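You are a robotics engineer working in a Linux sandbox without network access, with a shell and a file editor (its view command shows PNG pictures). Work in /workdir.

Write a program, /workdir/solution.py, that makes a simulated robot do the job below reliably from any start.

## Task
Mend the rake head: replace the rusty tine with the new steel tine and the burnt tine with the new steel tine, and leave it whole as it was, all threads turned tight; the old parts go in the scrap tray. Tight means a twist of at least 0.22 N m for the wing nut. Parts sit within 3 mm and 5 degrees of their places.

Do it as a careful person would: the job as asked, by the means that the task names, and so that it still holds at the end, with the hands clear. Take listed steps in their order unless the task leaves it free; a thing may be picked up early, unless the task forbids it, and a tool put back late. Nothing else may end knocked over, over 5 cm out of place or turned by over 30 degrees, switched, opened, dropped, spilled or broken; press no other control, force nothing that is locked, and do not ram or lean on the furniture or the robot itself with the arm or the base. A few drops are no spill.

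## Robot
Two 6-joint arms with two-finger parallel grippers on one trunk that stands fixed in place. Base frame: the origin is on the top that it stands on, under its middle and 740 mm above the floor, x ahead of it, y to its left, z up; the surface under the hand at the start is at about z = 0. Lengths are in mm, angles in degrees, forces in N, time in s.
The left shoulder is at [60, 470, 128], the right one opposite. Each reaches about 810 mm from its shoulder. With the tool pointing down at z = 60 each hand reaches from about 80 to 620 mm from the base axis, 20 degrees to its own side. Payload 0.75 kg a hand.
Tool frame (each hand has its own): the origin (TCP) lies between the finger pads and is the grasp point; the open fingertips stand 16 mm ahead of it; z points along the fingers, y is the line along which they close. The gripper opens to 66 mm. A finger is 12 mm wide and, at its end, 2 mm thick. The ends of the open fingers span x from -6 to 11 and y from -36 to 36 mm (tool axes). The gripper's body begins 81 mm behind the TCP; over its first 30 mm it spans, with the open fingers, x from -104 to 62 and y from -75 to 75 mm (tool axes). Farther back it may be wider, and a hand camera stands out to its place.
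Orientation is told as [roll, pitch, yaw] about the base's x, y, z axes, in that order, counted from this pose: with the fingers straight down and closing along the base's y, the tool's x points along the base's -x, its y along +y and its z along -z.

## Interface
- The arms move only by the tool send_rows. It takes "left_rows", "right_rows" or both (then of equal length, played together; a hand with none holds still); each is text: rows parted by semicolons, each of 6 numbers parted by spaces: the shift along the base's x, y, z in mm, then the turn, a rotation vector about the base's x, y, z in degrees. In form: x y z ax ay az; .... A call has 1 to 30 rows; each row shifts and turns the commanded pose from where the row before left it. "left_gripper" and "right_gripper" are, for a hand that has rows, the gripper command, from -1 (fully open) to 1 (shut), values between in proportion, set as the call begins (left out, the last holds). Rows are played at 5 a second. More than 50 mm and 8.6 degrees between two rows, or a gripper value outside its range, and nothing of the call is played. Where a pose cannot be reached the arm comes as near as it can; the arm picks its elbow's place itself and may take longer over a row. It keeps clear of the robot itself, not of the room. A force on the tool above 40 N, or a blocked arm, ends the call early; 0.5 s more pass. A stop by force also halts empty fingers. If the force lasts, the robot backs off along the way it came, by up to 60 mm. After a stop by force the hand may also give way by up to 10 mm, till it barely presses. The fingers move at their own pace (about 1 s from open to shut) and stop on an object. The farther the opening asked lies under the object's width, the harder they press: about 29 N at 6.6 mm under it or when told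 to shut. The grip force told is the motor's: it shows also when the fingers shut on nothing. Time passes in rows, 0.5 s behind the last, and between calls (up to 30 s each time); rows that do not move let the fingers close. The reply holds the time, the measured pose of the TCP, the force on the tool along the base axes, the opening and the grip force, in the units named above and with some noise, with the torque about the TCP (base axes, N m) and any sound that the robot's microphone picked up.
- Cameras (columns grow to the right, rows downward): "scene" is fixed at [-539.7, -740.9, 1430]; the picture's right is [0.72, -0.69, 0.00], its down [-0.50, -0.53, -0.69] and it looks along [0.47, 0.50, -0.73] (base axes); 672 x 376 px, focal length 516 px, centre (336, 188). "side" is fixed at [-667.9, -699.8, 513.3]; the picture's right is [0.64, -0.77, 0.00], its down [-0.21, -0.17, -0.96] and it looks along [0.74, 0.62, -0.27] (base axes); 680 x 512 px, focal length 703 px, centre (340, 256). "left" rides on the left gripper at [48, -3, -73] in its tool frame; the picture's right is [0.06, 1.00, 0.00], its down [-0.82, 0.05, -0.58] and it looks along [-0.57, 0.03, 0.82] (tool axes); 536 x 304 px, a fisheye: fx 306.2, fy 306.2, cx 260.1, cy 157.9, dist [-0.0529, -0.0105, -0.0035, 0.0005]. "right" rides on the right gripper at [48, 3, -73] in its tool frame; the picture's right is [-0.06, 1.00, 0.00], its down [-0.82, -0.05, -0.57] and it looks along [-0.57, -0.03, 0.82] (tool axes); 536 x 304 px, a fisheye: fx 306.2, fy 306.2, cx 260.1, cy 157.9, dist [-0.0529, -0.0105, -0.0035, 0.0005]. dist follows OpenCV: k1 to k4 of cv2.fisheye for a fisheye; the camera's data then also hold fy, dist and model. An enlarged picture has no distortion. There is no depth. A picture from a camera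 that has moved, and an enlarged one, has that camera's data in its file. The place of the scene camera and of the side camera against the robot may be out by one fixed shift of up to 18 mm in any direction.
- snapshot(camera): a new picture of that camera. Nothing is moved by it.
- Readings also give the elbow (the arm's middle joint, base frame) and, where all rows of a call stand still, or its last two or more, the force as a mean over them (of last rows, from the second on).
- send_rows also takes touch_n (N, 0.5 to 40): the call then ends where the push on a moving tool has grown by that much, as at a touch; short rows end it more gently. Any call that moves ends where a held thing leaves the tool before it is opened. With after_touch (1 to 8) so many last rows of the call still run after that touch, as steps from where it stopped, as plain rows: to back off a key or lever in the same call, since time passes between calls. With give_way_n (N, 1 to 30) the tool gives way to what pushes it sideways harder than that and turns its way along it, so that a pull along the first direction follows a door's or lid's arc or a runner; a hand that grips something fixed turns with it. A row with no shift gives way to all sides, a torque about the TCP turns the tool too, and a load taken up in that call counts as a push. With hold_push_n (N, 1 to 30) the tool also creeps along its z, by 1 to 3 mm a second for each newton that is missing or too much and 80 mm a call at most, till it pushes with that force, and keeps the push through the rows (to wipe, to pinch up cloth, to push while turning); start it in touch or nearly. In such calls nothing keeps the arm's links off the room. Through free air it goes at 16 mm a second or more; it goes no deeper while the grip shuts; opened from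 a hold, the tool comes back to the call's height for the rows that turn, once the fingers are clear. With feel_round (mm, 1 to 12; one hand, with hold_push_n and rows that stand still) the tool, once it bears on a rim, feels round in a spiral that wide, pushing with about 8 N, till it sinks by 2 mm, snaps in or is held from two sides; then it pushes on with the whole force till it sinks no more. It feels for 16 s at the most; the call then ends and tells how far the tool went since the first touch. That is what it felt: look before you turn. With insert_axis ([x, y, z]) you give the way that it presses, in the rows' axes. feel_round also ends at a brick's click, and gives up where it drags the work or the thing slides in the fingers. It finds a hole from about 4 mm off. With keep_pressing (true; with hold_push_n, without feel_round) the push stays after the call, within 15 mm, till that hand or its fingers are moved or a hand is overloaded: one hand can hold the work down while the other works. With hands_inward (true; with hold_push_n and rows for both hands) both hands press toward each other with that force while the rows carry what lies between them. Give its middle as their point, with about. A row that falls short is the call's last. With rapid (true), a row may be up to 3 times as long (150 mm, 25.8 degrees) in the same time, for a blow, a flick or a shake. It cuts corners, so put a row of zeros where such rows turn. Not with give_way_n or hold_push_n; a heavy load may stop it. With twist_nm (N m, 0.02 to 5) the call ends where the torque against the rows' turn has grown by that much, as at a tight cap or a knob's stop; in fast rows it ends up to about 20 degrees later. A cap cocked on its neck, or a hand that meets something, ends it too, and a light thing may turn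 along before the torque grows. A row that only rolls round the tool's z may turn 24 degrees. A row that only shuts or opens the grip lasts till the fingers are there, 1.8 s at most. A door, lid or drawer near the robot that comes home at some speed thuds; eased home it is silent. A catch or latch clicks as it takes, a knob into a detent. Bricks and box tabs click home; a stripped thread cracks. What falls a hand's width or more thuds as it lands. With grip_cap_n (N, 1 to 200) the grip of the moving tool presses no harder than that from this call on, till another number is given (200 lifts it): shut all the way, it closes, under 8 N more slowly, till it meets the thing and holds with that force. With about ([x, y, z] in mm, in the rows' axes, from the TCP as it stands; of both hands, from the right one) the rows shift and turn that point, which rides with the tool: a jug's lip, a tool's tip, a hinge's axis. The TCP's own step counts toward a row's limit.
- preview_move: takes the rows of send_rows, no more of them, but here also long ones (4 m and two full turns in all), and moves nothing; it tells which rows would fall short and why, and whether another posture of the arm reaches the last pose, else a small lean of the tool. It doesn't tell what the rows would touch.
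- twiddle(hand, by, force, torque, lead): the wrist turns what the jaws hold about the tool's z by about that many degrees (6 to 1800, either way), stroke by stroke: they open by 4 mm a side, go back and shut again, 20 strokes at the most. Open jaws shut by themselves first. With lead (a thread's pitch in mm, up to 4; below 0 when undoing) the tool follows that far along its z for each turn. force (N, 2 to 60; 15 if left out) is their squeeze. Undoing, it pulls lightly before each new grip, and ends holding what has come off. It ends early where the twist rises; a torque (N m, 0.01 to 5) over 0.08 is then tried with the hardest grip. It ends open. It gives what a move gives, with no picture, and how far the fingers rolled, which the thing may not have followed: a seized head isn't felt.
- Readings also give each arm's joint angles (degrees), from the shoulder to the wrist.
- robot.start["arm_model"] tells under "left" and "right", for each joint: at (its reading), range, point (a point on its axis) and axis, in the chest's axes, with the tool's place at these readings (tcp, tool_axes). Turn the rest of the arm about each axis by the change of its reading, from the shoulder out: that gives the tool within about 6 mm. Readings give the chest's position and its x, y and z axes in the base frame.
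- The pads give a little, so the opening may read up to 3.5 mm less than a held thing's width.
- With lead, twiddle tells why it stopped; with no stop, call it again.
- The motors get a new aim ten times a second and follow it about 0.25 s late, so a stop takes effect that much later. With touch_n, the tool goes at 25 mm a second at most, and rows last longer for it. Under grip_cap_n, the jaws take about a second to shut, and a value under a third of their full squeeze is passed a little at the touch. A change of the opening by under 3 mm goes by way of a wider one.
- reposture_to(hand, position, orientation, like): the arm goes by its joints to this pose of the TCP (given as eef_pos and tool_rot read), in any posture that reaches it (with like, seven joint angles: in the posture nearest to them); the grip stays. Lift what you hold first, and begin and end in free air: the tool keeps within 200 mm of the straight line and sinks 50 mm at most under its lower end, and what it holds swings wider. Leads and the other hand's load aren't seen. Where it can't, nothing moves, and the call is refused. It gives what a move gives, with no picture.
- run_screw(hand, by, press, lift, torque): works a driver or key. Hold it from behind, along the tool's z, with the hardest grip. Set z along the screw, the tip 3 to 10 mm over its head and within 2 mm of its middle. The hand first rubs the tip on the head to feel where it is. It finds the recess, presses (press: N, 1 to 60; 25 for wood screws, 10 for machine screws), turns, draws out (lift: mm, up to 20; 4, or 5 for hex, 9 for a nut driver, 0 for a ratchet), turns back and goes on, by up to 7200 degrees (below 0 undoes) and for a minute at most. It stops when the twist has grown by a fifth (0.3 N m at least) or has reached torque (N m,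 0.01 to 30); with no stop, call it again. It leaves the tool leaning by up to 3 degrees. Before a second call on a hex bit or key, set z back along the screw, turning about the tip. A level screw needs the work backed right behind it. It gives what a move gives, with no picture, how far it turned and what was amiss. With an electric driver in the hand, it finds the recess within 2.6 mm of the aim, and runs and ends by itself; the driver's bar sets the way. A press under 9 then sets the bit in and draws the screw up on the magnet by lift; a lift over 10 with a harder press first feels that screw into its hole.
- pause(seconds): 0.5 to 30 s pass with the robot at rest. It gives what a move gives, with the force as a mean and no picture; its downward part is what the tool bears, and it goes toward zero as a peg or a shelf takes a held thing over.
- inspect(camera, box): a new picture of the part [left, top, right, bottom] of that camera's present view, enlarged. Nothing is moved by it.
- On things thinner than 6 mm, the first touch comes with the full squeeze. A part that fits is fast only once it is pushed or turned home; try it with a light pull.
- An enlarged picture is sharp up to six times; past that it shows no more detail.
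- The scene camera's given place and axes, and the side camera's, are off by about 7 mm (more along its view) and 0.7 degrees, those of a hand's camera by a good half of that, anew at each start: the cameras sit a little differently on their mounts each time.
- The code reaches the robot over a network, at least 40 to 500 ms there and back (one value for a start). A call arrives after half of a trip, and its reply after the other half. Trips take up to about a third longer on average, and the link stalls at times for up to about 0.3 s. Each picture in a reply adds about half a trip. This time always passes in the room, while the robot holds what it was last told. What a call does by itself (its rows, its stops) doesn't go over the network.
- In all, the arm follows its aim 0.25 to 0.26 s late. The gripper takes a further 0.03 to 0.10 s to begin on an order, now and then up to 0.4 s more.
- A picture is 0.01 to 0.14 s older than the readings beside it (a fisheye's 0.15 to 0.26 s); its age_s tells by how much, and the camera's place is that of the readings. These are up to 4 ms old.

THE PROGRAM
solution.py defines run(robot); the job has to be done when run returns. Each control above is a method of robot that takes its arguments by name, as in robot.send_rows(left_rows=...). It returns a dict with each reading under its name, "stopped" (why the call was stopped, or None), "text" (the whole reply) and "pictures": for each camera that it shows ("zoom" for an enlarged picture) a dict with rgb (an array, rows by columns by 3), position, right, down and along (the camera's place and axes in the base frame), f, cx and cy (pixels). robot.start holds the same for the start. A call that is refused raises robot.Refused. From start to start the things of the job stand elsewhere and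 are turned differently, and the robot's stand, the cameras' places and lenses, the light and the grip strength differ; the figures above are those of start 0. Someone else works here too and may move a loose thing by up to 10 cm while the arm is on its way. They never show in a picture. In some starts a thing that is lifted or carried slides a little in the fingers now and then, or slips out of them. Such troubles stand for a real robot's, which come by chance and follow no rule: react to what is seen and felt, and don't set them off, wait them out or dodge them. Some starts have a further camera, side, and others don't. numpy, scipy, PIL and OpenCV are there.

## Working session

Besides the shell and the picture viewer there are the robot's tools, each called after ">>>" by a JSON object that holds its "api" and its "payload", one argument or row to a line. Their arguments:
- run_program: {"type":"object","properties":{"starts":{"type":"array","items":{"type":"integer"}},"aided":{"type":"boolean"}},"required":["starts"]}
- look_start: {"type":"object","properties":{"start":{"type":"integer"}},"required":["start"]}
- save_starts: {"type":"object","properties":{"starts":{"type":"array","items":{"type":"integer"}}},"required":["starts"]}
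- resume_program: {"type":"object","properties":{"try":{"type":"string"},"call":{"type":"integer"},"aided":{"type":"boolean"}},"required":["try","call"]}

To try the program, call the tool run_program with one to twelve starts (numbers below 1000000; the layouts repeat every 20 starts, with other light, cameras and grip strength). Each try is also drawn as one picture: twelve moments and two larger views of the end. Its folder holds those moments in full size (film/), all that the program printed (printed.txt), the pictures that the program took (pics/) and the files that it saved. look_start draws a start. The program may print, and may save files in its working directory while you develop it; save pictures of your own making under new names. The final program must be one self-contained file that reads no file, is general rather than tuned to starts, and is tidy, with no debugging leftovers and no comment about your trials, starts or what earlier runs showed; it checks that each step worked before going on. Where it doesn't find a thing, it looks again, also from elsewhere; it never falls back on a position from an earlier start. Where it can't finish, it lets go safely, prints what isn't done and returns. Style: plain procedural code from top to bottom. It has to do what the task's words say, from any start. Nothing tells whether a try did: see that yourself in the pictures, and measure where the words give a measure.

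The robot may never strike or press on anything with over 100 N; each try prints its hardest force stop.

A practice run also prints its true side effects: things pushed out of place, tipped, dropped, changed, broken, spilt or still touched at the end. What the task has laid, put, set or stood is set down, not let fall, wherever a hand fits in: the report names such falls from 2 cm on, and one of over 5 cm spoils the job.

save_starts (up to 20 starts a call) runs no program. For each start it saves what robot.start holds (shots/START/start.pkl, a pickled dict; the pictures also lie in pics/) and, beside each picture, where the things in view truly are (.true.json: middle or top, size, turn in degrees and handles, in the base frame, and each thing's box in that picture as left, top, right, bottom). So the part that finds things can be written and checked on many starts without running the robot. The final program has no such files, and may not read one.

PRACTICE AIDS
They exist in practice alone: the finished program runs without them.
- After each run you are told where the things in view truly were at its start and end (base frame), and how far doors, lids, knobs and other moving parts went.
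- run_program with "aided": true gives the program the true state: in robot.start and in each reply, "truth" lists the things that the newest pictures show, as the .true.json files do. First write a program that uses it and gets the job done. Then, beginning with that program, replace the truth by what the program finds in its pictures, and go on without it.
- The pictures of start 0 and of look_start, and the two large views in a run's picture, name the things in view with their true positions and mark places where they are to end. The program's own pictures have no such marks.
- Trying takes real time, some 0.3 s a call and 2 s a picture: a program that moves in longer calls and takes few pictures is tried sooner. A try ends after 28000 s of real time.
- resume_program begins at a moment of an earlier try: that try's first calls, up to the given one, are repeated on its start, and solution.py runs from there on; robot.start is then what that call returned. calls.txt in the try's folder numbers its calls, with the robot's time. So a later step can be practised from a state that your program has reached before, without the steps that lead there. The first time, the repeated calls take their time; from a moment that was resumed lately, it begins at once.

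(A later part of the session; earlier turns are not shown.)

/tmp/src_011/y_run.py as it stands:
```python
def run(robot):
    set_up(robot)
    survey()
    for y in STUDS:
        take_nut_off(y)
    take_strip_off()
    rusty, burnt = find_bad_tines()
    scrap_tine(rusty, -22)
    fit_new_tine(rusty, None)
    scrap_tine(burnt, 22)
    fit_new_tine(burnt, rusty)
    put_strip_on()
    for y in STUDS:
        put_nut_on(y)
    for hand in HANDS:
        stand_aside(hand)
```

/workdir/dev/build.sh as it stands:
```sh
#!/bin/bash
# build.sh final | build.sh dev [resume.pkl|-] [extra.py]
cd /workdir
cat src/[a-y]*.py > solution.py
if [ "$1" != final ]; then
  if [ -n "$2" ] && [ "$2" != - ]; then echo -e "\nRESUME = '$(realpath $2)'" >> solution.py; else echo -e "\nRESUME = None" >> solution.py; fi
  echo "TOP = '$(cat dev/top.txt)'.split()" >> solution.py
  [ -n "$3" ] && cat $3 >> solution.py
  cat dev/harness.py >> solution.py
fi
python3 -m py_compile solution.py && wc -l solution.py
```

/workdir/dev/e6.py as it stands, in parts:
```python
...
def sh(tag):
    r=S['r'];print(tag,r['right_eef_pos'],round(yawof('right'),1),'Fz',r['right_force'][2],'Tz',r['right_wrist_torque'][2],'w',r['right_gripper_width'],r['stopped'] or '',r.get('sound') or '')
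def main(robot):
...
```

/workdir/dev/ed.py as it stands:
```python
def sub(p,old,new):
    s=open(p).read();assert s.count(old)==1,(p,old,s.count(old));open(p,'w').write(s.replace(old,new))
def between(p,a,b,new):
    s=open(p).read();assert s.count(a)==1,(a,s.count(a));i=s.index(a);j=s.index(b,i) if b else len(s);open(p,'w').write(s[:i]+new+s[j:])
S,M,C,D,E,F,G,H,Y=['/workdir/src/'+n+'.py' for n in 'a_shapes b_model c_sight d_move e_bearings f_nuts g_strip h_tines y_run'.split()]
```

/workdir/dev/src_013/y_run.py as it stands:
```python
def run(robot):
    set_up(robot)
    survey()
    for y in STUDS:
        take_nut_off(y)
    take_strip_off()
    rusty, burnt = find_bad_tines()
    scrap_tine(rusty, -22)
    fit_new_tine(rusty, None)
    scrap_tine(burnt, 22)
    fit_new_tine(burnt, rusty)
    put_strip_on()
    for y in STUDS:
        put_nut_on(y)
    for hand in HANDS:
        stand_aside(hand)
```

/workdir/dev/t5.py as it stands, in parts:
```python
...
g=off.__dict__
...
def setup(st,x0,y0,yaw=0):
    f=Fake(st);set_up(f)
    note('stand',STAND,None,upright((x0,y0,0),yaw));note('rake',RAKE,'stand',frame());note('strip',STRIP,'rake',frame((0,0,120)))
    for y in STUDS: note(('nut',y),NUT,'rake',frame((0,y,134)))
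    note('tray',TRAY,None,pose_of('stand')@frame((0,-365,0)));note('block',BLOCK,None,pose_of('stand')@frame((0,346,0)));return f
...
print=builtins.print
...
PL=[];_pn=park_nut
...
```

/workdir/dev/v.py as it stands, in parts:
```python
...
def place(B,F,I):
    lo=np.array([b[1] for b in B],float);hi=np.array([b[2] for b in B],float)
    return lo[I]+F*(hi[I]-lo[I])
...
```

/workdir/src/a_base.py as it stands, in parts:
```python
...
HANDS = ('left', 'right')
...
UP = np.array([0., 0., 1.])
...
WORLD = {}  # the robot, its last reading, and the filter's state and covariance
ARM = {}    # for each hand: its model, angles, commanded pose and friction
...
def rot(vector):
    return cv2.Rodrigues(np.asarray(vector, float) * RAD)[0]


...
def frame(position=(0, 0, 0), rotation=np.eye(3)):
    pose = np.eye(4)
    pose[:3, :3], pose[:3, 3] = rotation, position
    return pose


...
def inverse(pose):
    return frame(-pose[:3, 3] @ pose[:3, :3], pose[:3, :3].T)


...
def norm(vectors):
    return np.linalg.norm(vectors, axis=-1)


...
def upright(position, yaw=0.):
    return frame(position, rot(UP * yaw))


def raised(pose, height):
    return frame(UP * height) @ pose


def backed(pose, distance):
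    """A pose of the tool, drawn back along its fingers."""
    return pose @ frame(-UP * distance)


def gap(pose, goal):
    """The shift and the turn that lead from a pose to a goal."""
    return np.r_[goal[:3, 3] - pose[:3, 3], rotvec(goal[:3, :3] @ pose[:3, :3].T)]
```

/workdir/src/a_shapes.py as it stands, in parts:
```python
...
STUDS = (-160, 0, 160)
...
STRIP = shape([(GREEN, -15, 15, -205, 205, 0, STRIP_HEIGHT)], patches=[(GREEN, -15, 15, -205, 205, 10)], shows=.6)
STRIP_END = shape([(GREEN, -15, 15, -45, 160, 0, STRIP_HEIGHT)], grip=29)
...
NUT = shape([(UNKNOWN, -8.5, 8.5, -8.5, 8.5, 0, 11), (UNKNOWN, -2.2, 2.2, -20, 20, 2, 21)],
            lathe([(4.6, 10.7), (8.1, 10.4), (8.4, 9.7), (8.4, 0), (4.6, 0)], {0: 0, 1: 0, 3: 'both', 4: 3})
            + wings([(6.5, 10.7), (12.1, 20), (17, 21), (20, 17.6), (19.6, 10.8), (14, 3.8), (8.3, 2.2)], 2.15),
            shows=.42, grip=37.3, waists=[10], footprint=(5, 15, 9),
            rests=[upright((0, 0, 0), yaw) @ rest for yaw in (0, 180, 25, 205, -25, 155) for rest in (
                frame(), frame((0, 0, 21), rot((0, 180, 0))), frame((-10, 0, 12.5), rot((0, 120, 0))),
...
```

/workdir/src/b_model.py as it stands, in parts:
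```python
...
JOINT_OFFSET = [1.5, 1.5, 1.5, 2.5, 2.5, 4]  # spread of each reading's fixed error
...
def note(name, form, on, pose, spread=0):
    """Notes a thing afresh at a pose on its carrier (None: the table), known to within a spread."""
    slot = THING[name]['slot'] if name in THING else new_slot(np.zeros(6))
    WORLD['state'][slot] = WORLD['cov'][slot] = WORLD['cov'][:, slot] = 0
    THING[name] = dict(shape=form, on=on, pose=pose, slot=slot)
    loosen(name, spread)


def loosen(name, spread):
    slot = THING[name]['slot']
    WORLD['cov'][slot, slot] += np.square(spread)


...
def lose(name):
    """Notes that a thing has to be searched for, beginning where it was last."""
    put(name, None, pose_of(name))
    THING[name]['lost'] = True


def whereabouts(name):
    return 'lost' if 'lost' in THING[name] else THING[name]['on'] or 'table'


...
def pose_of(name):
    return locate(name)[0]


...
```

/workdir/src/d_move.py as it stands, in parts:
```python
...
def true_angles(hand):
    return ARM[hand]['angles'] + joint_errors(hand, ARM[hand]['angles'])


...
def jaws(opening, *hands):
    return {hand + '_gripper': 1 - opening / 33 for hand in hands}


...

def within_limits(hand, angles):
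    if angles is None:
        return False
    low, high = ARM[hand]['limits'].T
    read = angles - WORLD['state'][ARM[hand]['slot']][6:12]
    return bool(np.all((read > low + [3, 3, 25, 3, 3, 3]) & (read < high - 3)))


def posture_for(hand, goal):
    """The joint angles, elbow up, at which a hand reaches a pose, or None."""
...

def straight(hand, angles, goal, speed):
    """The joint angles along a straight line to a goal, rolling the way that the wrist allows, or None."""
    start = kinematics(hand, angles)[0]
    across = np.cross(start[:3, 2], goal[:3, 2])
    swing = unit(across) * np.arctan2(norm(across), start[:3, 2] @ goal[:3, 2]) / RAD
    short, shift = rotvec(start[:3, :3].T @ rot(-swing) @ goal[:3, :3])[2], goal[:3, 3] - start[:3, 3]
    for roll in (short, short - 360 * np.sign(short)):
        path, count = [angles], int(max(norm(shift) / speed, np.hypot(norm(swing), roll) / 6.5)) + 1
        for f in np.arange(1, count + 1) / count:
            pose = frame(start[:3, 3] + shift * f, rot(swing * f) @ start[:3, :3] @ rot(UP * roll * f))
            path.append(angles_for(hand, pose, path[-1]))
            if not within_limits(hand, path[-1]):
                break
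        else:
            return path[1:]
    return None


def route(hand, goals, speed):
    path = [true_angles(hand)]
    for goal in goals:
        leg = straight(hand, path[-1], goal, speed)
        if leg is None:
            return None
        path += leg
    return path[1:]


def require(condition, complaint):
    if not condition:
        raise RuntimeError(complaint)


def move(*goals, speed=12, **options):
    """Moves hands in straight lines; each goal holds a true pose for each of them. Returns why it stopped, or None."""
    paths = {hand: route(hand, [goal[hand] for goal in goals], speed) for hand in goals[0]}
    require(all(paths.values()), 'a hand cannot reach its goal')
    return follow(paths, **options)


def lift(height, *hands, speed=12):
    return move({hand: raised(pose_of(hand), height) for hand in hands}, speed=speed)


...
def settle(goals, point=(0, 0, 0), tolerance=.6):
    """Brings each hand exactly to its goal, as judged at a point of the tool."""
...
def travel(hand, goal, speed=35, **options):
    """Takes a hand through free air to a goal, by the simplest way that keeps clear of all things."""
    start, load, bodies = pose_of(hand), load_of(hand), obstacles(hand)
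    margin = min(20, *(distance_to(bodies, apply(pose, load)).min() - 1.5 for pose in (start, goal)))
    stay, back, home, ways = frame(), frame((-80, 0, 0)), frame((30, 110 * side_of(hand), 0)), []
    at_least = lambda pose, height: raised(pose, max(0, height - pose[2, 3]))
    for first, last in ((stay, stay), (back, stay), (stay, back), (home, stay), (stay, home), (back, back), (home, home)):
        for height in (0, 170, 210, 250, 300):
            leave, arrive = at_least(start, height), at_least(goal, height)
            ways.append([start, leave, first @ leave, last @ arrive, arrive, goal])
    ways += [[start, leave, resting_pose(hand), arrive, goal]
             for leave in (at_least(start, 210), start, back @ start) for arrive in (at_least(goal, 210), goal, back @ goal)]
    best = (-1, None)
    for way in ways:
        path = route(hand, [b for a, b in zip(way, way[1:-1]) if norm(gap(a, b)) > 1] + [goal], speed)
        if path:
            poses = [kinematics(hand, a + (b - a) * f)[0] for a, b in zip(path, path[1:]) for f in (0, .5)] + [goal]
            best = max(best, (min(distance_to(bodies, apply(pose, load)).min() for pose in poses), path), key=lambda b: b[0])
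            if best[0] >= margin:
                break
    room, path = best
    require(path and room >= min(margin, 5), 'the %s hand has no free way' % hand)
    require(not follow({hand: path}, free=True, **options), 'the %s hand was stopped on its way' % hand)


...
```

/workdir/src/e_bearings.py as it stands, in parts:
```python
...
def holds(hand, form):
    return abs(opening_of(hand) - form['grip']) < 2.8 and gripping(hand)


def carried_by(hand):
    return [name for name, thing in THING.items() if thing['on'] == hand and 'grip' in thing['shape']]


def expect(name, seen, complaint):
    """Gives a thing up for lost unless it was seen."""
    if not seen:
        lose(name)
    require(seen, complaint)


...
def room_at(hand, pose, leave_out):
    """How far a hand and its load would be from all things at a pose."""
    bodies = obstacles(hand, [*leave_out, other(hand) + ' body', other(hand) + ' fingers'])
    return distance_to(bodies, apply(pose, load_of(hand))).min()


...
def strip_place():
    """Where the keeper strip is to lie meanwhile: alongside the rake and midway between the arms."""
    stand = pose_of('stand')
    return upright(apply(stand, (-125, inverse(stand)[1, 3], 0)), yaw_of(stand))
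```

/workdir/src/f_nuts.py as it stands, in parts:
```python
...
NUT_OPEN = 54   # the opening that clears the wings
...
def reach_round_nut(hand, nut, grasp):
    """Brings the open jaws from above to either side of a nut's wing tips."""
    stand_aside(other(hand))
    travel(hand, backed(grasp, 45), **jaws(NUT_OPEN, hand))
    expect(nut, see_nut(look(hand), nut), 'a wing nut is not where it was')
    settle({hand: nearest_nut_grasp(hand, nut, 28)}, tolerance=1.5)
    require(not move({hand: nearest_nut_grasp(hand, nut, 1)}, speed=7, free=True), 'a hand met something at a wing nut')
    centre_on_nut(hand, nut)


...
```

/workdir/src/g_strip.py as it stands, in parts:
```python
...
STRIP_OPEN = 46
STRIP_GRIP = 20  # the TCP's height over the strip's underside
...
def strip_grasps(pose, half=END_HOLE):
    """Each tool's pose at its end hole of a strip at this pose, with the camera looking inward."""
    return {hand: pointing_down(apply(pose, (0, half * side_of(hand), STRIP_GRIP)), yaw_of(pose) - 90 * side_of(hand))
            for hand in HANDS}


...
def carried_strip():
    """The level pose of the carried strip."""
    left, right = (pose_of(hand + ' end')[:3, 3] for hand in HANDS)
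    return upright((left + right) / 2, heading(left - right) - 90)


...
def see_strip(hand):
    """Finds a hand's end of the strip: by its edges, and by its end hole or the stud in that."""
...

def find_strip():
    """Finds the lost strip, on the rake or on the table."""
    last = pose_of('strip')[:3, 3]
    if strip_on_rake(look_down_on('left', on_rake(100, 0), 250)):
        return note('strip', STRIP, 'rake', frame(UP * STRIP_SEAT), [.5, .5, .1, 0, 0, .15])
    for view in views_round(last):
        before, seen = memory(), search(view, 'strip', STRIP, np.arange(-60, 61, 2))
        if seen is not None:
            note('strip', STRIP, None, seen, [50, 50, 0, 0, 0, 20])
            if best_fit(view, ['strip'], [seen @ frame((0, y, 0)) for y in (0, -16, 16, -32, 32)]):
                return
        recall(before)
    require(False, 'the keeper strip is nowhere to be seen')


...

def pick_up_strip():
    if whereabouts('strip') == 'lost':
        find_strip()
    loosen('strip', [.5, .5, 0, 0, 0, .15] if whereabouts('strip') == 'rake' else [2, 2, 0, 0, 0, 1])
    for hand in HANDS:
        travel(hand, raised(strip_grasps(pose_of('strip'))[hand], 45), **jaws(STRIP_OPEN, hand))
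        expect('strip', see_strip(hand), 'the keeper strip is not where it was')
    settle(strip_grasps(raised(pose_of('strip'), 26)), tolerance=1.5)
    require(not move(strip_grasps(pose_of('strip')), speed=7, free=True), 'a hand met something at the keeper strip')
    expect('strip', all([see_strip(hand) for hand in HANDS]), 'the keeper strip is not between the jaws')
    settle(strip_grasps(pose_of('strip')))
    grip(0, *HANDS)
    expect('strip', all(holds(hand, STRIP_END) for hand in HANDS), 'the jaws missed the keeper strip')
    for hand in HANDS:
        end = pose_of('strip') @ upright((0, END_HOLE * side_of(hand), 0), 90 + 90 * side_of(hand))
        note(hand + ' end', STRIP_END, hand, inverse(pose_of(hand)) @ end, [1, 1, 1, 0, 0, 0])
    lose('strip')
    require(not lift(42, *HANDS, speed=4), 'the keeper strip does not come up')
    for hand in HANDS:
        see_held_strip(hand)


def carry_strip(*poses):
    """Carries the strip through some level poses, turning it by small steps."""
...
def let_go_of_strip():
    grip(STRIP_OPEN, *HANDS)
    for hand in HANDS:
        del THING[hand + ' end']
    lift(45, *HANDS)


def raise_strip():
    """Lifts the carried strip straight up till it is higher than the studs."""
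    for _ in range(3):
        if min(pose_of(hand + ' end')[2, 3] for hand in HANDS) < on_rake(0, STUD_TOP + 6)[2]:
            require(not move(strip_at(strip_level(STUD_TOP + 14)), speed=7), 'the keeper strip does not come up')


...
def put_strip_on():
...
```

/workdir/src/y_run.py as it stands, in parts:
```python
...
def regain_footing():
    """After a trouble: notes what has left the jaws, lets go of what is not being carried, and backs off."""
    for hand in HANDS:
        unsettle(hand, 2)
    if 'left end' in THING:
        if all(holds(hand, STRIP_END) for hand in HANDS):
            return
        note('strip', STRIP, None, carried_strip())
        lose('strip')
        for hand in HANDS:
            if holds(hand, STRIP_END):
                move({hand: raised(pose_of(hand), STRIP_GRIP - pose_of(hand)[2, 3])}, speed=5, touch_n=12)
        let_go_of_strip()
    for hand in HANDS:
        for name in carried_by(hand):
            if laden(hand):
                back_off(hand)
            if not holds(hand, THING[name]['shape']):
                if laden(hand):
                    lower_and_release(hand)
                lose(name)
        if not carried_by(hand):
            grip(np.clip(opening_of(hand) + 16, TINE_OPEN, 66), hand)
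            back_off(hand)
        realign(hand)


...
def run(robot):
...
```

```bash
cd /workdir/dev; cat > e71.py <<'E'
from ed import *
sub(F,'''    travel(hand, backed(grasp, 45), **jaws(NUT_OPEN, hand))
''','''    height = next((height for height in (45, 38) if posture_for(hand, backed(grasp, height + 4)) is not None), 31)
    travel(hand, backed(grasp, height), **jaws(NUT_OPEN, hand))
''')
between(G,"def pick_up_strip():","    require(not move(strip_grasps(pose_of('strip')), speed=7",'''def over_strip(height, slant):
    """Each tool's pose at a height over its grasp of the lying strip, with the wrist leaning away from the stand by so much."""
    pose, tips = pose_of('strip'), UP * (STRIP_GRIP - 16)
    tipped = pose @ frame(tips + UP * (height + slant / 9), rot((0, -slant, 0))) @ frame(-tips) @ inverse(pose)
    return {hand: tipped @ grasp for hand, grasp in strip_grasps(pose).items()}


def reach_over_strip(opening, slant=0):
    loosen('strip', [.5, .5, 0, 0, 0, .15] if whereabouts('strip') == 'rake' else [2, 2, 0, 0, 0, 1])
    for hand in HANDS:
        travel(hand, over_strip(45, slant)[hand], **jaws(opening, hand))
        expect('strip', see_strip(hand), 'the keeper strip is not where it was')
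    settle(over_strip(26, slant), tolerance=1.5)


def crowding(pose):
    """How much nearer to the stand a pose is than the strip's place."""
    return (inverse(strip_place()) @ pose)[0, 3]


def drawn_back(pose, distance):
    return frame(-distance * strip_place()[:3, 0]) @ pose


def drag_strip_out():
    """Drags the strip between open jaws from beside the stand, where upright hands have no room."""
    reach_over_strip(40, 13)
    goals = over_strip(0, 13)
    move(goals, speed=5)
    lose('strip')
    move({hand: drawn_back(goal, max(crowding(goal) + 9, 0)) for hand, goal in goals.items()}, speed=4)
    lift(45, *HANDS)
    find_strip()


def pick_up_strip():
    if whereabouts('strip') == 'lost':
        find_strip()
    if whereabouts('strip') == 'table' and max(map(crowding, over_strip(0, 0).values())) > 8:
        drag_strip_out()
    reach_over_strip(STRIP_OPEN)
''')
sub(G,'''def raise_strip():''','''def abandon_strip():
    """Sets down a strip that has left a hand: on the rake if it is right over that, else back in line with its place."""
    if any(holds(hand, STRIP_END) for hand in HANDS) and (inverse(pose_of('rake')) @ carried_strip())[0, 3] < -12:
        move({hand: drawn_back(pose_of(hand), crowding(carried_strip())) for hand in HANDS}, speed=7)
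    note('strip', STRIP, None, carried_strip())
    lose('strip')
    for hand in HANDS:
        if holds(hand, STRIP_END):
            move({hand: raised(pose_of(hand), STRIP_GRIP - pose_of(hand)[2, 3])}, speed=5, touch_n=12)
    let_go_of_strip()


def raise_strip():''')
between(Y,"        note('strip', STRIP, None, carried_strip())","    for hand in HANDS:\n        for name in carried_by(hand):\n            if laden","        abandon_strip()\n")
E
python3 e71.py; cat > t74.py <<'E'
from t5 import *
import t5
def show_hands(tag): print(tag,[ (h,pose_of(h)[:3,3].round(1),pose_of(h)[:3,2].round(2),round(room_at(h,pose_of(h),['strip']),1)) for h in HANDS])
_mv=move
def mv(*a,**k):
    r=_mv(*a,**k)
    if len(a[0])==2 or 'touch_n' in k: show_hands('   move')
    return r
for st,x0,y0,sx,sy,syaw in [(0,310,100,206,28,0),(0,310,100,228,60,0),(5,260,100,165,-20,4),(4,310,0,210,0,-3),(7,310,150,215,50,0),(14,260,150,170,50,0)][int(sys.argv[1]):int(sys.argv[2])]:
    f=setup(st,x0,y0);print('==',x0,y0,sx,sy)
    for y,p in zip(STUDS,[(x0-205,-145),(x0-205,155),(x0-190,245)]): note(('nut',y),NUT,None,upright((*p,0)))
    g['survey']()
    note('strip',STRIP,None,upright((sx,sy,0),syaw))
    def fs(): note('strip',STRIP,None,upright((x0-125,sy,0),0)); print('found')
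    g['find_strip']=fs;g['move']=mv
    pick_up_strip();g['move']=_mv
    raise_strip();carry_strip(upright((x0-70,y0*.7,162)));show_hands('carried')
    f.r['right_gripper_width']=0;WORLD['reading']=f.r
    g['move']=mv;regain_footing();g['move']=_mv;show_hands('regained');print(whereabouts('strip'),pose_of('strip')[:3,3])
    put_strip_on();print('on',whereabouts('strip'))
E
(OMP_NUM_THREADS=1 python3 t74.py 0 3 > o1.txt 2>&1 &); OMP_NUM_THREADS=1 python3 t74.py 3 6 > o2.txt 2>&1; sleep 1; cat o1.txt o2.txt | sed 's/array//g; s/np.float64//g' | cut -c1-200; sed -n 1,30p ../src/y_run.py
```

```text
== 310 100 206 28
   move [('left', ([202.3, 188. ,  21. ]), ([ 0.22, -0.  , -0.97]), (26.0)), ('right', ([ 202.3, -131.9,   21. ]), ([ 0.22,  0.  , -0.97]), (14.9))]
   move [('left', ([176.1, 187.9,  20.1]), ([ 0.22,  0.  , -0.97]), (21.8)), ('right', ([ 176.2, -131.8,   19.9]), ([ 0.22,  0.  , -0.97]), (24.4))]
   move [('left', ([175.8, 189.2,  64.3]), ([ 0.22,  0.  , -0.97]), (45.7)), ('right', ([ 175.9, -133.1,   63.9]), ([ 0.22, -0.  , -0.97]), (50.4))]
found
   move [('left', ([184.9, 188. ,  20. ]), ([-0., -0., -1.]), (25.0)), ('right', ([ 184.9, -132. ,   20. ]), ([-0.,  0., -1.]), (10.4))]
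   move [('left', ([184.8, 188.4,  60.8]), ([-0.,  0., -1.]), (0.7)), ('right', ([ 184.8, -132.3,   60.5]), ([-0., -0., -1.]), (0.7))]
carried [('left', ([239.9, 230.4, 182.2]), ([-0., -0., -1.]), (0.7)), ('right', ([239.8, -90.4, 182.3]), ([ 0.,  0., -1.]), (0.7))]
   move [('left', ([185.2, 230.2, 182.3]), ([ 0., -0., -1.]), (0.5)), ('right', ([185.1, -90.3, 181.4]), ([-0., -0., -1.]), (0.5))]
   move [('left', ([185.2, 230.3,  20.2]), ([ 0., -0., -1.]), (24.8)), ('right', ([185.1, -90.3, 181.4]), ([-0., -0., -1.]), (90.1))]
   move [('left', ([185. , 230.6,  64.2]), ([-0.,  0., -1.]), (37.6)), ('right', ([185.2, -90. , 225.2]), ([-0., -0., -1.]), (90.0))]
regained [('left', ([184.8, 231.1,  98.2]), ([-0.,  0., -1.]), (46.6)), ('right', ([185.2, -90. , 225.2]), ([-0., -0., -1.]), (90.0))]
lost [185.21  69.91 161.9 ]
found
on rake
== 310 100 228 60
   move [('left', ([224.4, 220. ,  21. ]), ([ 0.23,  0.  , -0.97]), (4.0)), ('right', ([ 224.3, -100. ,   21. ]), ([ 0.22, -0.  , -0.97]), (4.1))]
   move [('left', ([175.9, 219.8,  20.2]), ([ 0.22,  0.  , -0.97]), (13.3)), ('right', ([176.1, -99.8,  19.7]), ([ 0.22, -0.  , -0.97]), (24.7))]
   move [('left', ([175.6, 221.1,  64.4]), ([ 0.22,  0.  , -0.97]), (38.9)), ('right', ([ 176. , -100.2,   64.4]), ([ 0.22, -0.  , -0.97]), (52.1))]
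found
   move [('left', ([184.9, 220. ,  20. ]), ([-0.,  0., -1.]), (21.9)), ('right', ([ 185., -100.,   20.]), ([-0., -0., -1.]), (10.4))]
   move [('left', ([184.8, 220.4,  60.9]), ([-0.,  0., -1.]), (0.6)), ('right', ([ 184.9, -100.2,   60.5]), ([-0., -0., -1.]), (0.5))]
carried [('left', ([239.7, 230.5, 182.3]), ([-0., -0., -1.]), (0.8)), ('right', ([239.8, -90.3, 182.4]), ([ 0.,  0., -1.]), (0.8))]
   move [('left', ([185.3, 230. , 182. ]), ([-0., -0., -1.]), (0.3)), ('right', ([185.1, -90.3, 181.6]), ([-0., -0., -1.]), (0.3))]
   move [('left', ([185.2, 230.2,  20.1]), ([-0., -0., -1.]), (24.8)), ('right', ([185.1, -90.3, 181.6]), ([-0., -0., -1.]), (90.1))]
   move [('left', ([185. , 230.5,  64.1]), ([-0.,  0., -1.]), (37.4)), ('right', ([185.2, -89.9, 225.5]), ([-0., -0., -1.]), (90.1))]
regained [('left', ([184.8, 231. ,  98.1]), ([-0.  ,  0.01, -1.  ]), (46.6)), ('right', ([185.2, -89.9, 225.5]), ([-0., -0., -1.]), (90.1))]
lost [185.25  69.87 161.85]
found
on rake
== 260 100 165 -20
   move [('left', ([150.1, 139.3,  21. ]), ([ 0.22,  0.02, -0.97]), (26.7)), ('right', ([ 172.6, -179.9,   21. ]), ([ 0.22,  0.02, -0.97]), (0.0))]
   move [('left', ([126. , 139.2,  20. ]), ([ 0.22,  0.02, -0.97]), (23.1)), ('right', ([ 125.9, -180.2,   18.9]), ([ 0.22,  0.01, -0.97]), (22.5))]
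   move [('left', ([125.8, 140.5,  64.1]), ([ 0.22,  0.02, -0.97]), (49.8)), ('right', ([ 125.9, -180.9,   63.5]), ([ 0.22,  0.01, -0.97]), (39.9))]
found
   move [('left', ([135., 140.,  20.]), ([-0.,  0., -1.]), (25.0)), ('right', ([ 135., -180.,   20.]), ([-0., -0., -1.]), (10.2))]
   move [('left', ([134.9, 140.4,  60.6]), ([-0.,  0., -1.]), (1.2)), ('right', ([ 134.8, -180.7,   59.5]), ([-0.  , -0.01, -1.  ]), (1.1))]
carried [('left', ([190.1, 230.2, 182.3]), ([ 0., -0., -1.]), (0.6)), ('right', ([189.9, -90.5, 181.8]), ([-0., -0., -1.]), (0.6))]
   move [('left', ([135.1, 230.2, 182.4]), ([ 0., -0., -1.]), (0.4)), ('right', ([135.1, -90.2, 179. ]), ([-0.  , -0.01, -1.  ]), (0.3))]
   move [('left', ([135.1, 230.3,  20.2]), ([ 0., -0., -1.]), (25.0)), ('right', ([135.1, -90.2, 179. ]), ([-0.  , -0.01, -1.  ]), (50.4))]
   move [('left', ([135. , 230.7,  64.3]), ([-0., -0., -1.]), (37.8)), ('right', ([135.2, -89.3, 220.6]), ([-0.  , -0.02, -1.  ]), (49.3))]
regained [('left', ([134.8, 231.2,  98.4]), ([-0.,  0., -1.]), (46.8)), ('right', ([135.2, -89.3, 220.6]), ([-0.  , -0.02, -1.  ]), (49.3))]
lost [135.11  69.92 160.7 ]
found
on rake
== 310 0 210 0
   move [('left', ([214.7, 159.9,  21. ]), ([ 0.22, -0.01, -0.97]), (12.4)), ('right', ([ 197.9, -159.5,   21. ]), ([ 0.22, -0.01, -0.97]), (22.3))]
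   move [('left', ([176. , 159.6,  20. ]), ([ 0.22, -0.01, -0.97]), (23.4)), ('right', ([ 176.2, -159.5,   20. ]), ([ 0.22, -0.01, -0.97]), (24.2))]
   move [('left', ([175.8, 160.9,  64.1]), ([ 0.22, -0.01, -0.97]), (50.0)), ('right', ([ 175.9, -160.8,   64.1]), ([ 0.22, -0.02, -0.97]), (50.4))]
found
   move [('left', ([185., 160.,  20.]), ([-0., -0., -1.]), (17.0)), ('right', ([ 185., -160.,   20.]), ([-0., -0., -1.]), (17.0))]
   move [('left', ([184.9, 160.3,  60.6]), ([-0.,  0., -1.]), (0.6)), ('right', ([ 184.8, -160.4,   60.6]), ([-0., -0., -1.]), (0.6))]
carried [('left', ([239.8, 160.3, 182.3]), ([ 0., -0., -1.]), (0.6)), ('right', ([ 239.9, -160.4,  182.3]), ([ 0.,  0., -1.]), (0.6))]
   move [('left', ([185.1, 160.3, 181.8]), ([-0.,  0., -1.]), (0.6)), ('right', ([ 185.1, -160.3,  181.8]), ([-0., -0., -1.]), (0.6))]
   move [('left', ([185.1, 160.2,  20.2]), ([-0.,  0., -1.]), (16.8)), ('right', ([ 185.1, -160.3,  181.8]), ([-0., -0., -1.]), (97.7))]
   move [('left', ([185. , 160.4,  63.9]), ([-0.,  0., -1.]), (34.4)), ('right', ([ 185.2, -160.1,  225.7]), ([-0., -0., -1.]), (111.3))]
regained [('left', ([184.8, 160.9,  97.6]), ([-0.  ,  0.01, -1.  ]), (45.0)), ('right', ([ 185.2, -160.1,  225.7]), ([-0., -0., -1.]), (104.7))]
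lost [185.12  -0.02 161.84]
found
on rake
== 310 150 215 50
   move [('left', ([211.4, 210. ,  21. ]), ([ 0.22, -0.  , -0.97]), (16.9)), ('right', ([ 211.3, -110. ,   21. ]), ([ 0.22, -0.  , -0.97]), (9.8))]
   move [('left', ([176. , 209.8,  20.2]), ([ 0.22,  0.  , -0.97]), (13.4)), ('right', ([ 176.1, -109.6,   19.7]), ([ 0.22,  0.  , -0.97]), (24.2))]
   move [('left', ([175.7, 211.2,  64.3]), ([ 0.22,  0.  , -0.97]), (39.0)), ('right', ([ 175.9, -110.9,   63.8]), ([ 0.22, -0.  , -0.97]), (43.7))]
found
   move [('left', ([184.9, 210. ,  20. ]), ([-0., -0., -1.]), (23.3)), ('right', ([ 184.9, -110. ,   20. ]), ([-0.,  0., -1.]), (10.5))]
   move [('left', ([184.8, 210.4,  60.8]), ([-0.,  0., -1.]), (0.6)), ('right', ([ 184.9, -110.2,   60.4]), ([-0., -0., -1.]), (0.6))]
carried [('left', ([240. , 265.2, 182.2]), ([ 0., -0., -1.]), (0.5)), ('right', ([239.8, -55.3, 182.3]), ([ 0.,  0., -1.]), (0.4))]
   move [('left', ([185.2, 265.3, 182.3]), ([ 0., -0., -1.]), (0.6)), ('right', ([184.9, -55.3, 181.3]), ([-0., -0., -1.]), (0.6))]
   move [('left', ([185.1, 265.4,  20.2]), ([ 0., -0., -1.]), (24.9)), ('right', ([184.9, -55.3, 181.3]), ([-0., -0., -1.]), (80.2))]
   move [('left', ([184.9, 265.7,  64.2]), ([-0.,  0., -1.]), (37.7)), ('right', ([185. , -55.2, 226.1]), ([-0., -0., -1.]), (80.2))]
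regained [('left', ([184.6, 266.1,  98.4]), ([-0.,  0., -1.]), (49.5)), ('right', ([185. , -55.2, 226.1]), ([-0., -0., -1.]), (80.2))]
lost [185.11 104.94 161.84]
found
on rake
== 260 150 170 50
   move [('left', ([166.4, 210. ,  21. ]), ([ 0.22,  0.  , -0.97]), (11.9)), ('right', ([ 166.4, -110. ,   21. ]), ([ 0.22, -0.  , -0.97]), (9.6))]
   move [('left', ([125.9, 210.4,  19.1]), ([ 0.22,  0.  , -0.97]), (12.8)), ('right', ([ 125.9, -110.3,   18.5]), ([ 0.22, -0.  , -0.97]), (23.5))]
   move [('left', ([125.8, 210.9,  63.7]), ([ 0.22,  0.01, -0.97]), (38.8)), ('right', ([ 125.8, -111.2,   62.8]), ([ 0.22, -0.01, -0.97]), (42.1))]
found
   move [('left', ([135., 210.,  20.]), ([-0.,  0., -1.]), (23.4)), ('right', ([ 135., -110.,   20.]), ([-0., -0., -1.]), (10.4))]
   move [('left', ([134.8, 210.6,  59.7]), ([-0.  ,  0.01, -1.  ]), (1.5)), ('right', ([ 134.9, -110.7,   58.9]), ([-0.  , -0.01, -1.  ]), (1.4))]
carried [('left', ([190. , 265.5, 182.3]), ([ 0., -0., -1.]), (1.2)), ('right', ([189.9, -55.7, 181.9]), ([-0.,  0., -1.]), (1.2))]
   move [('left', ([135.1, 265.6, 182.4]), ([ 0., -0., -1.]), (0.9)), ('right', ([135.1, -55.3, 178.9]), ([-0.  , -0.01, -1.  ]), (0.9))]
   move [('left', ([135. , 265.7,  20.2]), ([ 0., -0., -1.]), (25.0)), ('right', ([135.1, -55.3, 178.9]), ([-0.  , -0.01, -1.  ]), (30.8))]
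   move [('left', ([134.9, 266.2,  63.4]), ([-0.,  0., -1.]), (36.9)), ('right', ([135.2, -54.9, 222.1]), ([-0.  , -0.01, -1.  ]), (30.8))]
regained [('left', ([134.7, 266.7,  96.7]), ([-0.  ,  0.01, -1.  ]), (48.6)), ('right', ([135.2, -54.9, 222.1]), ([-0.  , -0.01, -1.  ]), (30.8))]
lost [135.12 105.06 160.65]
found
on rake
# ---------------------------------------------------------------- the job

def laden(hand):
    """Whether the jaws are shut on something thicker than a stud."""
    return gripping(hand) and opening_of(hand) > 8.5


def back_off(hand):
    if pose_of(hand)[2, 3] < 185 and route(hand, [raised(pose_of(hand), 35)], 7):
        lift(35, hand, speed=7)
    rise_clear(hand)


def regain_footing():
    """After a trouble: notes what has left the jaws, lets go of what is not being carried, and backs off."""
    for hand in HANDS:
        unsettle(hand, 2)
    if 'left end' in THING:
        if all(holds(hand, STRIP_END) for hand in HANDS):
            return
        abandon_strip()
    for hand in HANDS:
        for name in carried_by(hand):
            if laden(hand):
                back_off(hand)
            if not holds(hand, THING[name]['shape']):
                if laden(hand):
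                    lower_and_release(hand)
                lose(name)
        if not carried_by(hand):
```

```bash
cd /workdir/dev; cat > t75.py <<'E'
from t5 import *
import t5
L=[(4,310,0),(0,310,100),(5,260,100),(7,310,150),(6,260,50),(11,260,0),(14,260,150)]
seed=int(sys.argv[1]);rng=np.random.default_rng(seed)
for st,x0,y0 in [L[int(k)] for k in sys.argv[2]]:
    dx,dy,yaw=rng.uniform(0,4),rng.uniform(-3,3),rng.uniform(-.6,.6)
    f=setup(st,x0+dx,y0+dy,yaw);t=time.time()
    for h in HANDS:
        o=rng.normal(size=6)*np.array(JOINT_OFFSET)*1.2;o[2]=4.5
        WORLD['state'][ARM[h]['slot'][6:12]]=o
    print(x0,y0,round(dx,1),round(dy,1));t5.PL.clear()
    try: off.run(f);print('ok',f.n,round(time.time()-t))
    except SystemExit: pass
E
(OMP_NUM_THREADS=1 python3 t75.py 1 01230 > o1.txt 2>&1 &); OMP_NUM_THREADS=1 python3 t75.py 2 04563 > o2.txt 2>&1; sleep 4; cat o1.txt o2.txt | cut -c1-170
```

```text
310 0 1.0 -1.2
trouble: a hand cannot reach its goal
Traceback (most recent call last):
  File "/workdir/src/y_run.py", line 42, in attempt
    return step(*arguments)
  File "/workdir/src/f_nuts.py", line 276, in put_nut_on
    lift(35, hand)
    ~~~~^^^^^^^^^^
  File "/workdir/src/d_move.py", line 191, in lift
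    return move({hand: raised(pose_of(hand), height) for hand in hands}, speed=speed)
  File "/workdir/src/d_move.py", line 186, in move
    require(all(paths.values()), 'a hand cannot reach its goal')
    ~~~~~~~^^^^^^^^^^^^^^^^^^^^^^^^^^^^^^^^^^^^^^^^^^^^^^^^^^^^^
  File "/workdir/src/d_move.py", line 180, in require
    raise RuntimeError(complaint)
RuntimeError: a hand cannot reach its goal

260 50 2.5 2.8
The rake head is mended.
ok 403 21
260 0 0.8 2.3
The rake head is mended.
ok 416 29
260 150 1.4 0.1
The rake head is mended.
ok 402 32
310 150 0.7 -1.9
The rake head is mended.
ok 400 25
```

```bash
cd /workdir/dev; sleep 5; cat o1.txt | cut -c1-170; cat > e72.py <<'E'
from ed import *
sub(D,'''def within_limits(hand, angles):
    if angles is None:''','''def within_limits(hand, angles, bend=25):
    """Whether the joints are within their ranges, and the elbow still bent by so much."""
    if angles is None:''')
sub(D,"low + [3, 3, 25, 3, 3, 3]","low + [3, 3, bend, 3, 3, 3]")
sub(D,"def straight(hand, angles, goal, speed):","def straight(hand, angles, goal, speed, bend):")
sub(D,"if not within_limits(hand, path[-1]):","if not within_limits(hand, path[-1], bend):")
sub(D,"def route(hand, goals, speed):","def route(hand, goals, speed, bend=16):")
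sub(D,"leg = straight(hand, path[-1], goal, speed)","leg = straight(hand, path[-1], goal, speed, bend)")
sub(D,"if norm(gap(a, b)) > 1] + [goal], speed)","if norm(gap(a, b)) > 1] + [goal], speed, bend)")
sub(D,"    best = (-1, None)\n","    best, bend = (-1, None), 25 if within_limits(hand, true_angles(hand)) and posture_for(hand, goal) is not None else 16\n")
E
python3 e72.py; grep -n "route(\|within_limits(\|straight(" ../src/*.py;  (OMP_NUM_THREADS=1 python3 -u t75.py 1 01230 > o1.txt 2>&1 &); OMP_NUM_THREADS=1 python3 -u t75.py 2 0300 > o2.txt 2>&1; sleep 28; cat o1.txt o2.txt | cut -c1-170
```

```text
310 0 2.0 2.7
The rake head is mended.
ok 416 27
310 100 1.8 -2.2
The rake head is mended.
ok 403 26
260 100 0.5 0.7
The rake head is mended.
ok 405 29
310 150 2.0 1.5
The rake head is mended.
ok 400 30
310 0 0.0 0.9
The rake head is mended.
ok 415 27
../src/d_move.py:130:def within_limits(hand, angles, bend=25):
../src/d_move.py:148:    return angles if within_limits(hand, angles) else None
../src/d_move.py:151:def straight(hand, angles, goal, speed, bend):
../src/d_move.py:162:            if not within_limits(hand, path[-1], bend):
../src/d_move.py:169:def route(hand, goals, speed, bend=16):
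../src/d_move.py:172:        leg = straight(hand, path[-1], goal, speed, bend)
../src/d_move.py:186:    paths = {hand: route(hand, [goal[hand] for goal in goals], speed) for hand in goals[0]}
../src/d_move.py:208:    path = route(hand, [goal], 12)
../src/d_move.py:269:        if distance_to(bodies, apply(pose_of(hand), load)).min() < 8 and route(hand, [raised(pose_of(hand), 15)], 7):
../src/d_move.py:290:    best, bend = (-1, None), 25 if within_limits(hand, true_angles(hand)) and posture_for(hand, goal) is not None else 16
../src/d_move.py:292:        path = route(hand, [b for a, b in zip(way, way[1:-1]) if norm(gap(a, b)) > 1] + [goal], speed, bend)
../src/y_run.py:9:    if pose_of(hand)[2, 3] < 185 and route(hand, [raised(pose_of(hand), 35)], 7):
310 0 2.0 2.7
The rake head is mended.
ok 416 32
310 100 1.8 -2.2
The rake head is mended.
ok 403 27
260 100 0.5 0.7
The rake head is mended.
ok 405 26
310 150 2.0 1.5
The rake head is mended.
ok 400 28
310 0 0.0 0.9
The rake head is mended.
ok 415 28
310 0 1.0 -1.2
The rake head is mended.
ok 415 32
310 150 2.5 2.8
The rake head is mended.
ok 401 30
310 0 0.8 2.3
The rake head is mended.
ok 416 24
310 0 1.4 0.1
The rake head is mended.
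ok 416 30
```

```bash
cd /workdir; dev/build.sh final; rm -rf src_bak29; cp -r src src_bak29; md5sum solution.py
```

```text
2366 solution.py
9d3383fc6980c5209abe09e24e27f195  solution.py
```

>>> {"api": "run_program", "payload": {
  "starts": [304,309,294,291]
}}

```text
start 304: the program ran to its end; ended at 2112 s after 886 calls; force stops 0; side effects: none; picture: runs/029_start304/film.png
truly, at the start (base frame, mm): steel tine middle [310.0, 180.0, 72.0], turned -90.0 degrees; steel tine middle [310.0, 100.0, 72.0], turned -90.0 degrees; steel tine middle [310.0, 60.0, 72.0], turned -90.0 degrees; steel tine middle [310.0, 20.0, 72.0], turned -90.0 degrees; steel tine middle [286.0, 374.0, 79.0], turned -90.0 degrees; steel tine middle [310.0, -60.0, 72.0], turned -90.0 degrees; steel tine middle [286.0, 318.0, 79.0], turned -90.0 degrees; keeper strip middle [310.0, 0.0, 127.0], turned -90.0 degrees; wing nut middle [310.0, 160.0, 144.0], turned -90.0 degrees; wing nut middle [310.0, 0.0, 144.0], turned -90.0 degrees; wing nut middle [310.0, -160.0, 144.0], turned -90.0 degrees; rusty tine middle [310.0, -20.0, 72.0], turned -90.0 degrees; burnt tine middle [310.0, -100.0, 72.0], turned -90.0 degrees; scrap tray top [310.0, -365.0, 4.0], turned -90.0 degrees; rake beam middle [375.0, 0.0, 114.0], turned -90.0 degrees; scrap tray middle [310.0, -365.0, 15.0], turned -90.0 degrees
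truly, at the end (base frame, mm): steel tine middle [310.0, 179.0, 72.0], turned -90.0 degrees; steel tine middle [310.0, 139.0, 72.0], turned -90.0 degrees; steel tine middle [310.0, 99.0, 72.0], turned -90.0 degrees; steel tine middle [310.0, 59.0, 72.0], turned -90.0 degrees; steel tine middle [309.0, 19.0, 72.0], turned -90.0 degrees; steel tine middle [310.0, -21.0, 72.0], turned -90.0 degrees; steel tine middle [309.0, -61.0, 71.0], turned -90.0 degrees; steel tine middle [309.0, -101.0, 72.0], turned -91.0 degrees; keeper strip middle [309.0, 0.0, 127.0], turned -90.0 degrees; wing nut middle [309.0, 159.0, 145.0], turned -2.0 degrees; wing nut middle [309.0, -1.0, 144.0], turned -142.0 degrees; wing nut middle [309.0, -161.0, 144.0], turned 171.0 degrees; rusty tine middle [338.0, -370.0, 9.0], turned -31.0 degrees; burnt tine middle [292.0, -370.0, 9.0], turned -131.0 degrees; scrap tray top [309.0, -365.0, 4.0], turned -90.0 degrees; scrap tray middle [309.0, -365.0, 15.0], turned -90.0 degrees
trouble: a wing nut is not where it was
The rake head is mended.

start 309: the program ran to its end; ended at 1717 s after 857 calls; force stops 0; side effects: none; picture: runs/029_start309/film.png
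truly, at the start (base frame, mm): steel tine middle [310.0, 200.0, 72.0], turned -90.0 degrees; steel tine middle [310.0, 160.0, 72.0], turned -90.0 degrees; steel tine middle [310.0, 120.0, 72.0], turned -90.0 degrees; steel tine middle [286.0, 474.0, 79.0], turned -90.0 degrees; steel tine middle [310.0, 40.0, 72.0], turned -90.0 degrees; steel tine middle [286.0, 418.0, 79.0], turned -90.0 degrees; steel tine middle [310.0, -40.0, 72.0], turned -90.0 degrees; steel tine middle [310.0, -80.0, 72.0], turned -90.0 degrees; keeper strip middle [310.0, 100.0, 127.0], turned -90.0 degrees; wing nut middle [310.0, 260.0, 144.0], turned -90.0 degrees; wing nut middle [310.0, 100.0, 144.0], turned -90.0 degrees; wing nut middle [310.0, -60.0, 144.0], turned -90.0 degrees; rusty tine middle [310.0, 80.0, 72.0], turned -90.0 degrees; burnt tine middle [310.0, 0.0, 72.0], turned -90.0 degrees; scrap tray top [310.0, -265.0, 4.0], turned -90.0 degrees; rake beam middle [375.0, 100.0, 114.0], turned -90.0 degrees
truly, at the end (base frame, mm): steel tine middle [311.0, 201.0, 72.0], turned -90.0 degrees; steel tine middle [311.0, 161.0, 72.0], turned -90.0 degrees; steel tine middle [311.0, 121.0, 72.0], turned -90.0 degrees; steel tine middle [310.0, 1.0, 71.0], turned -90.0 degrees; steel tine middle [311.0, 41.0, 72.0], turned -90.0 degrees; steel tine middle [311.0, 80.0, 72.0], turned -90.0 degrees; steel tine middle [311.0, -39.0, 72.0], turned -90.0 degrees; steel tine middle [311.0, -79.0, 72.0], turned -90.0 degrees; keeper strip middle [311.0, 101.0, 127.0], turned -90.0 degrees; wing nut middle [310.0, 261.0, 144.0], turned -34.0 degrees; wing nut middle [310.0, 101.0, 144.0], turned -64.0 degrees; wing nut middle [311.0, -59.0, 144.0], turned 17.0 degrees; rusty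 tine middle [341.0, -270.0, 9.0], turned -32.0 degrees; burnt tine middle [291.0, -271.0, 9.0], turned -91.0 degrees; scrap tray top [310.0, -265.0, 4.0], turned -90.0 degrees; scrap tray middle [310.0, -265.0, 15.0], turned -90.0 degrees
trouble: a wing nut does not go onto its stud
trouble: a wing nut does not go onto its stud
The rake head is mended.

start 294: the program ran to its end; ended at 1912 s after 872 calls; force stops 0; side effects: none; picture: runs/029_start294/film.png
truly, at the start (base frame, mm): steel tine middle [260.0, 330.0, 72.0], turned -90.0 degrees; steel tine middle [260.0, 290.0, 72.0], turned -90.0 degrees; steel tine middle [260.0, 250.0, 72.0], turned -90.0 degrees; steel tine middle [260.0, 210.0, 72.0], turned -90.0 degrees; steel tine middle [260.0, 170.0, 72.0], turned -90.0 degrees; steel tine middle [236.0, 524.0, 79.0], turned -90.0 degrees; steel tine middle [260.0, 90.0, 72.0], turned -90.0 degrees; steel tine middle [236.0, 468.0, 79.0], turned -90.0 degrees; steel tine middle [260.0, 10.0, 72.0], turned -90.0 degrees; keeper strip middle [260.0, 150.0, 127.0], turned -90.0 degrees; wing nut middle [260.0, 310.0, 144.0], turned -90.0 degrees; wing nut middle [260.0, 150.0, 144.0], turned -90.0 degrees; wing nut middle [260.0, -10.0, 144.0], turned -90.0 degrees; rusty tine middle [260.0, 130.0, 72.0], turned -90.0 degrees; burnt tine middle [260.0, 50.0, 72.0], turned -90.0 degrees; scrap tray top [260.0, -215.0, 4.0], turned -90.0 degrees
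truly, at the end (base frame, mm): steel tine middle [259.0, 331.0, 72.0], turned -90.0 degrees; steel tine middle [259.0, 291.0, 72.0], turned -89.0 degrees; steel tine middle [260.0, 251.0, 72.0], turned -89.0 degrees; steel tine middle [260.0, 211.0, 72.0], turned -90.0 degrees; steel tine middle [260.0, 171.0, 72.0], turned -90.0 degrees; steel tine middle [260.0, 50.0, 71.0], turned -90.0 degrees; steel tine middle [260.0, 91.0, 72.0], turned -90.0 degrees; steel tine middle [260.0, 130.0, 72.0], turned -90.0 degrees; steel tine middle [260.0, 11.0, 72.0], turned -90.0 degrees; steel tine middle [260.0, -29.0, 72.0], turned -90.0 degrees; keeper strip middle [260.0, 151.0, 127.0], turned -90.0 degrees; wing nut middle [260.0, 311.0, 144.0], turned -52.0 degrees; wing nut middle [260.0, 151.0, 144.0], turned -67.0 degrees; wing nut middle [260.0, -9.0, 144.0], turned -176.0 degrees; rusty tine middle [282.0, -217.0, 9.0], turned -90.0 degrees; burnt tine middle [241.0, -218.0, 9.0], turned -89.0 degrees
trouble: the scrap tray is not where it was
The rake head is mended.

start 291: the program ran to its end; ended at 1809 s after 798 calls; force stops 0; side effects: none; picture: runs/029_start291/film.png
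truly, at the start (base frame, mm): steel tine middle [260.0, 180.0, 72.0], turned -90.0 degrees; steel tine middle [260.0, 140.0, 72.0], turned -90.0 degrees; steel tine middle [260.0, 100.0, 72.0], turned -90.0 degrees; steel tine middle [260.0, 60.0, 72.0], turned -90.0 degrees; steel tine middle [260.0, 20.0, 72.0], turned -90.0 degrees; steel tine middle [236.0, 374.0, 79.0], turned -90.0 degrees; steel tine middle [260.0, -60.0, 72.0], turned -90.0 degrees; steel tine middle [236.0, 318.0, 79.0], turned -90.0 degrees; steel tine middle [260.0, -140.0, 72.0], turned -90.0 degrees; steel tine middle [260.0, -180.0, 72.0], turned -90.0 degrees; keeper strip middle [260.0, 0.0, 127.0], turned -90.0 degrees; wing nut middle [260.0, 160.0, 144.0], turned -90.0 degrees; wing nut middle [260.0, 0.0, 144.0], turned -90.0 degrees; wing nut middle [260.0, -160.0, 144.0], turned -90.0 degrees; rusty tine middle [260.0, -20.0, 72.0], turned -90.0 degrees; burnt tine middle [260.0, -100.0, 72.0], turned -90.0 degrees
truly, at the end (base frame, mm): steel tine middle [259.0, 181.0, 72.0], turned -90.0 degrees; steel tine middle [259.0, 141.0, 72.0], turned -90.0 degrees; steel tine middle [259.0, 101.0, 72.0], turned -90.0 degrees; steel tine middle [259.0, 61.0, 72.0], turned -90.0 degrees; steel tine middle [259.0, 21.0, 72.0], turned -90.0 degrees; steel tine middle [259.0, -19.0, 72.0], turned -90.0 degrees; steel tine middle [259.0, -59.0, 71.0], turned -90.0 degrees; steel tine middle [260.0, -100.0, 72.0], turned -91.0 degrees; steel tine middle [259.0, -139.0, 71.0], turned -90.0 degrees; steel tine middle [259.0, -179.0, 71.0], turned -90.0 degrees; keeper strip middle [260.0, 1.0, 127.0], turned -90.0 degrees; wing nut middle [259.0, 161.0, 145.0], turned -20.0 degrees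; wing nut middle [259.0, 1.0, 144.0], turned -57.0 degrees; wing nut middle [259.0, -159.0, 144.0], turned -171.0 degrees; rusty tine middle [287.0, -369.0, 9.0], turned -149.0 degrees; burnt tine middle [245.0, -368.0, 9.0], turned -90.0 degrees
The rake head is mended.
```

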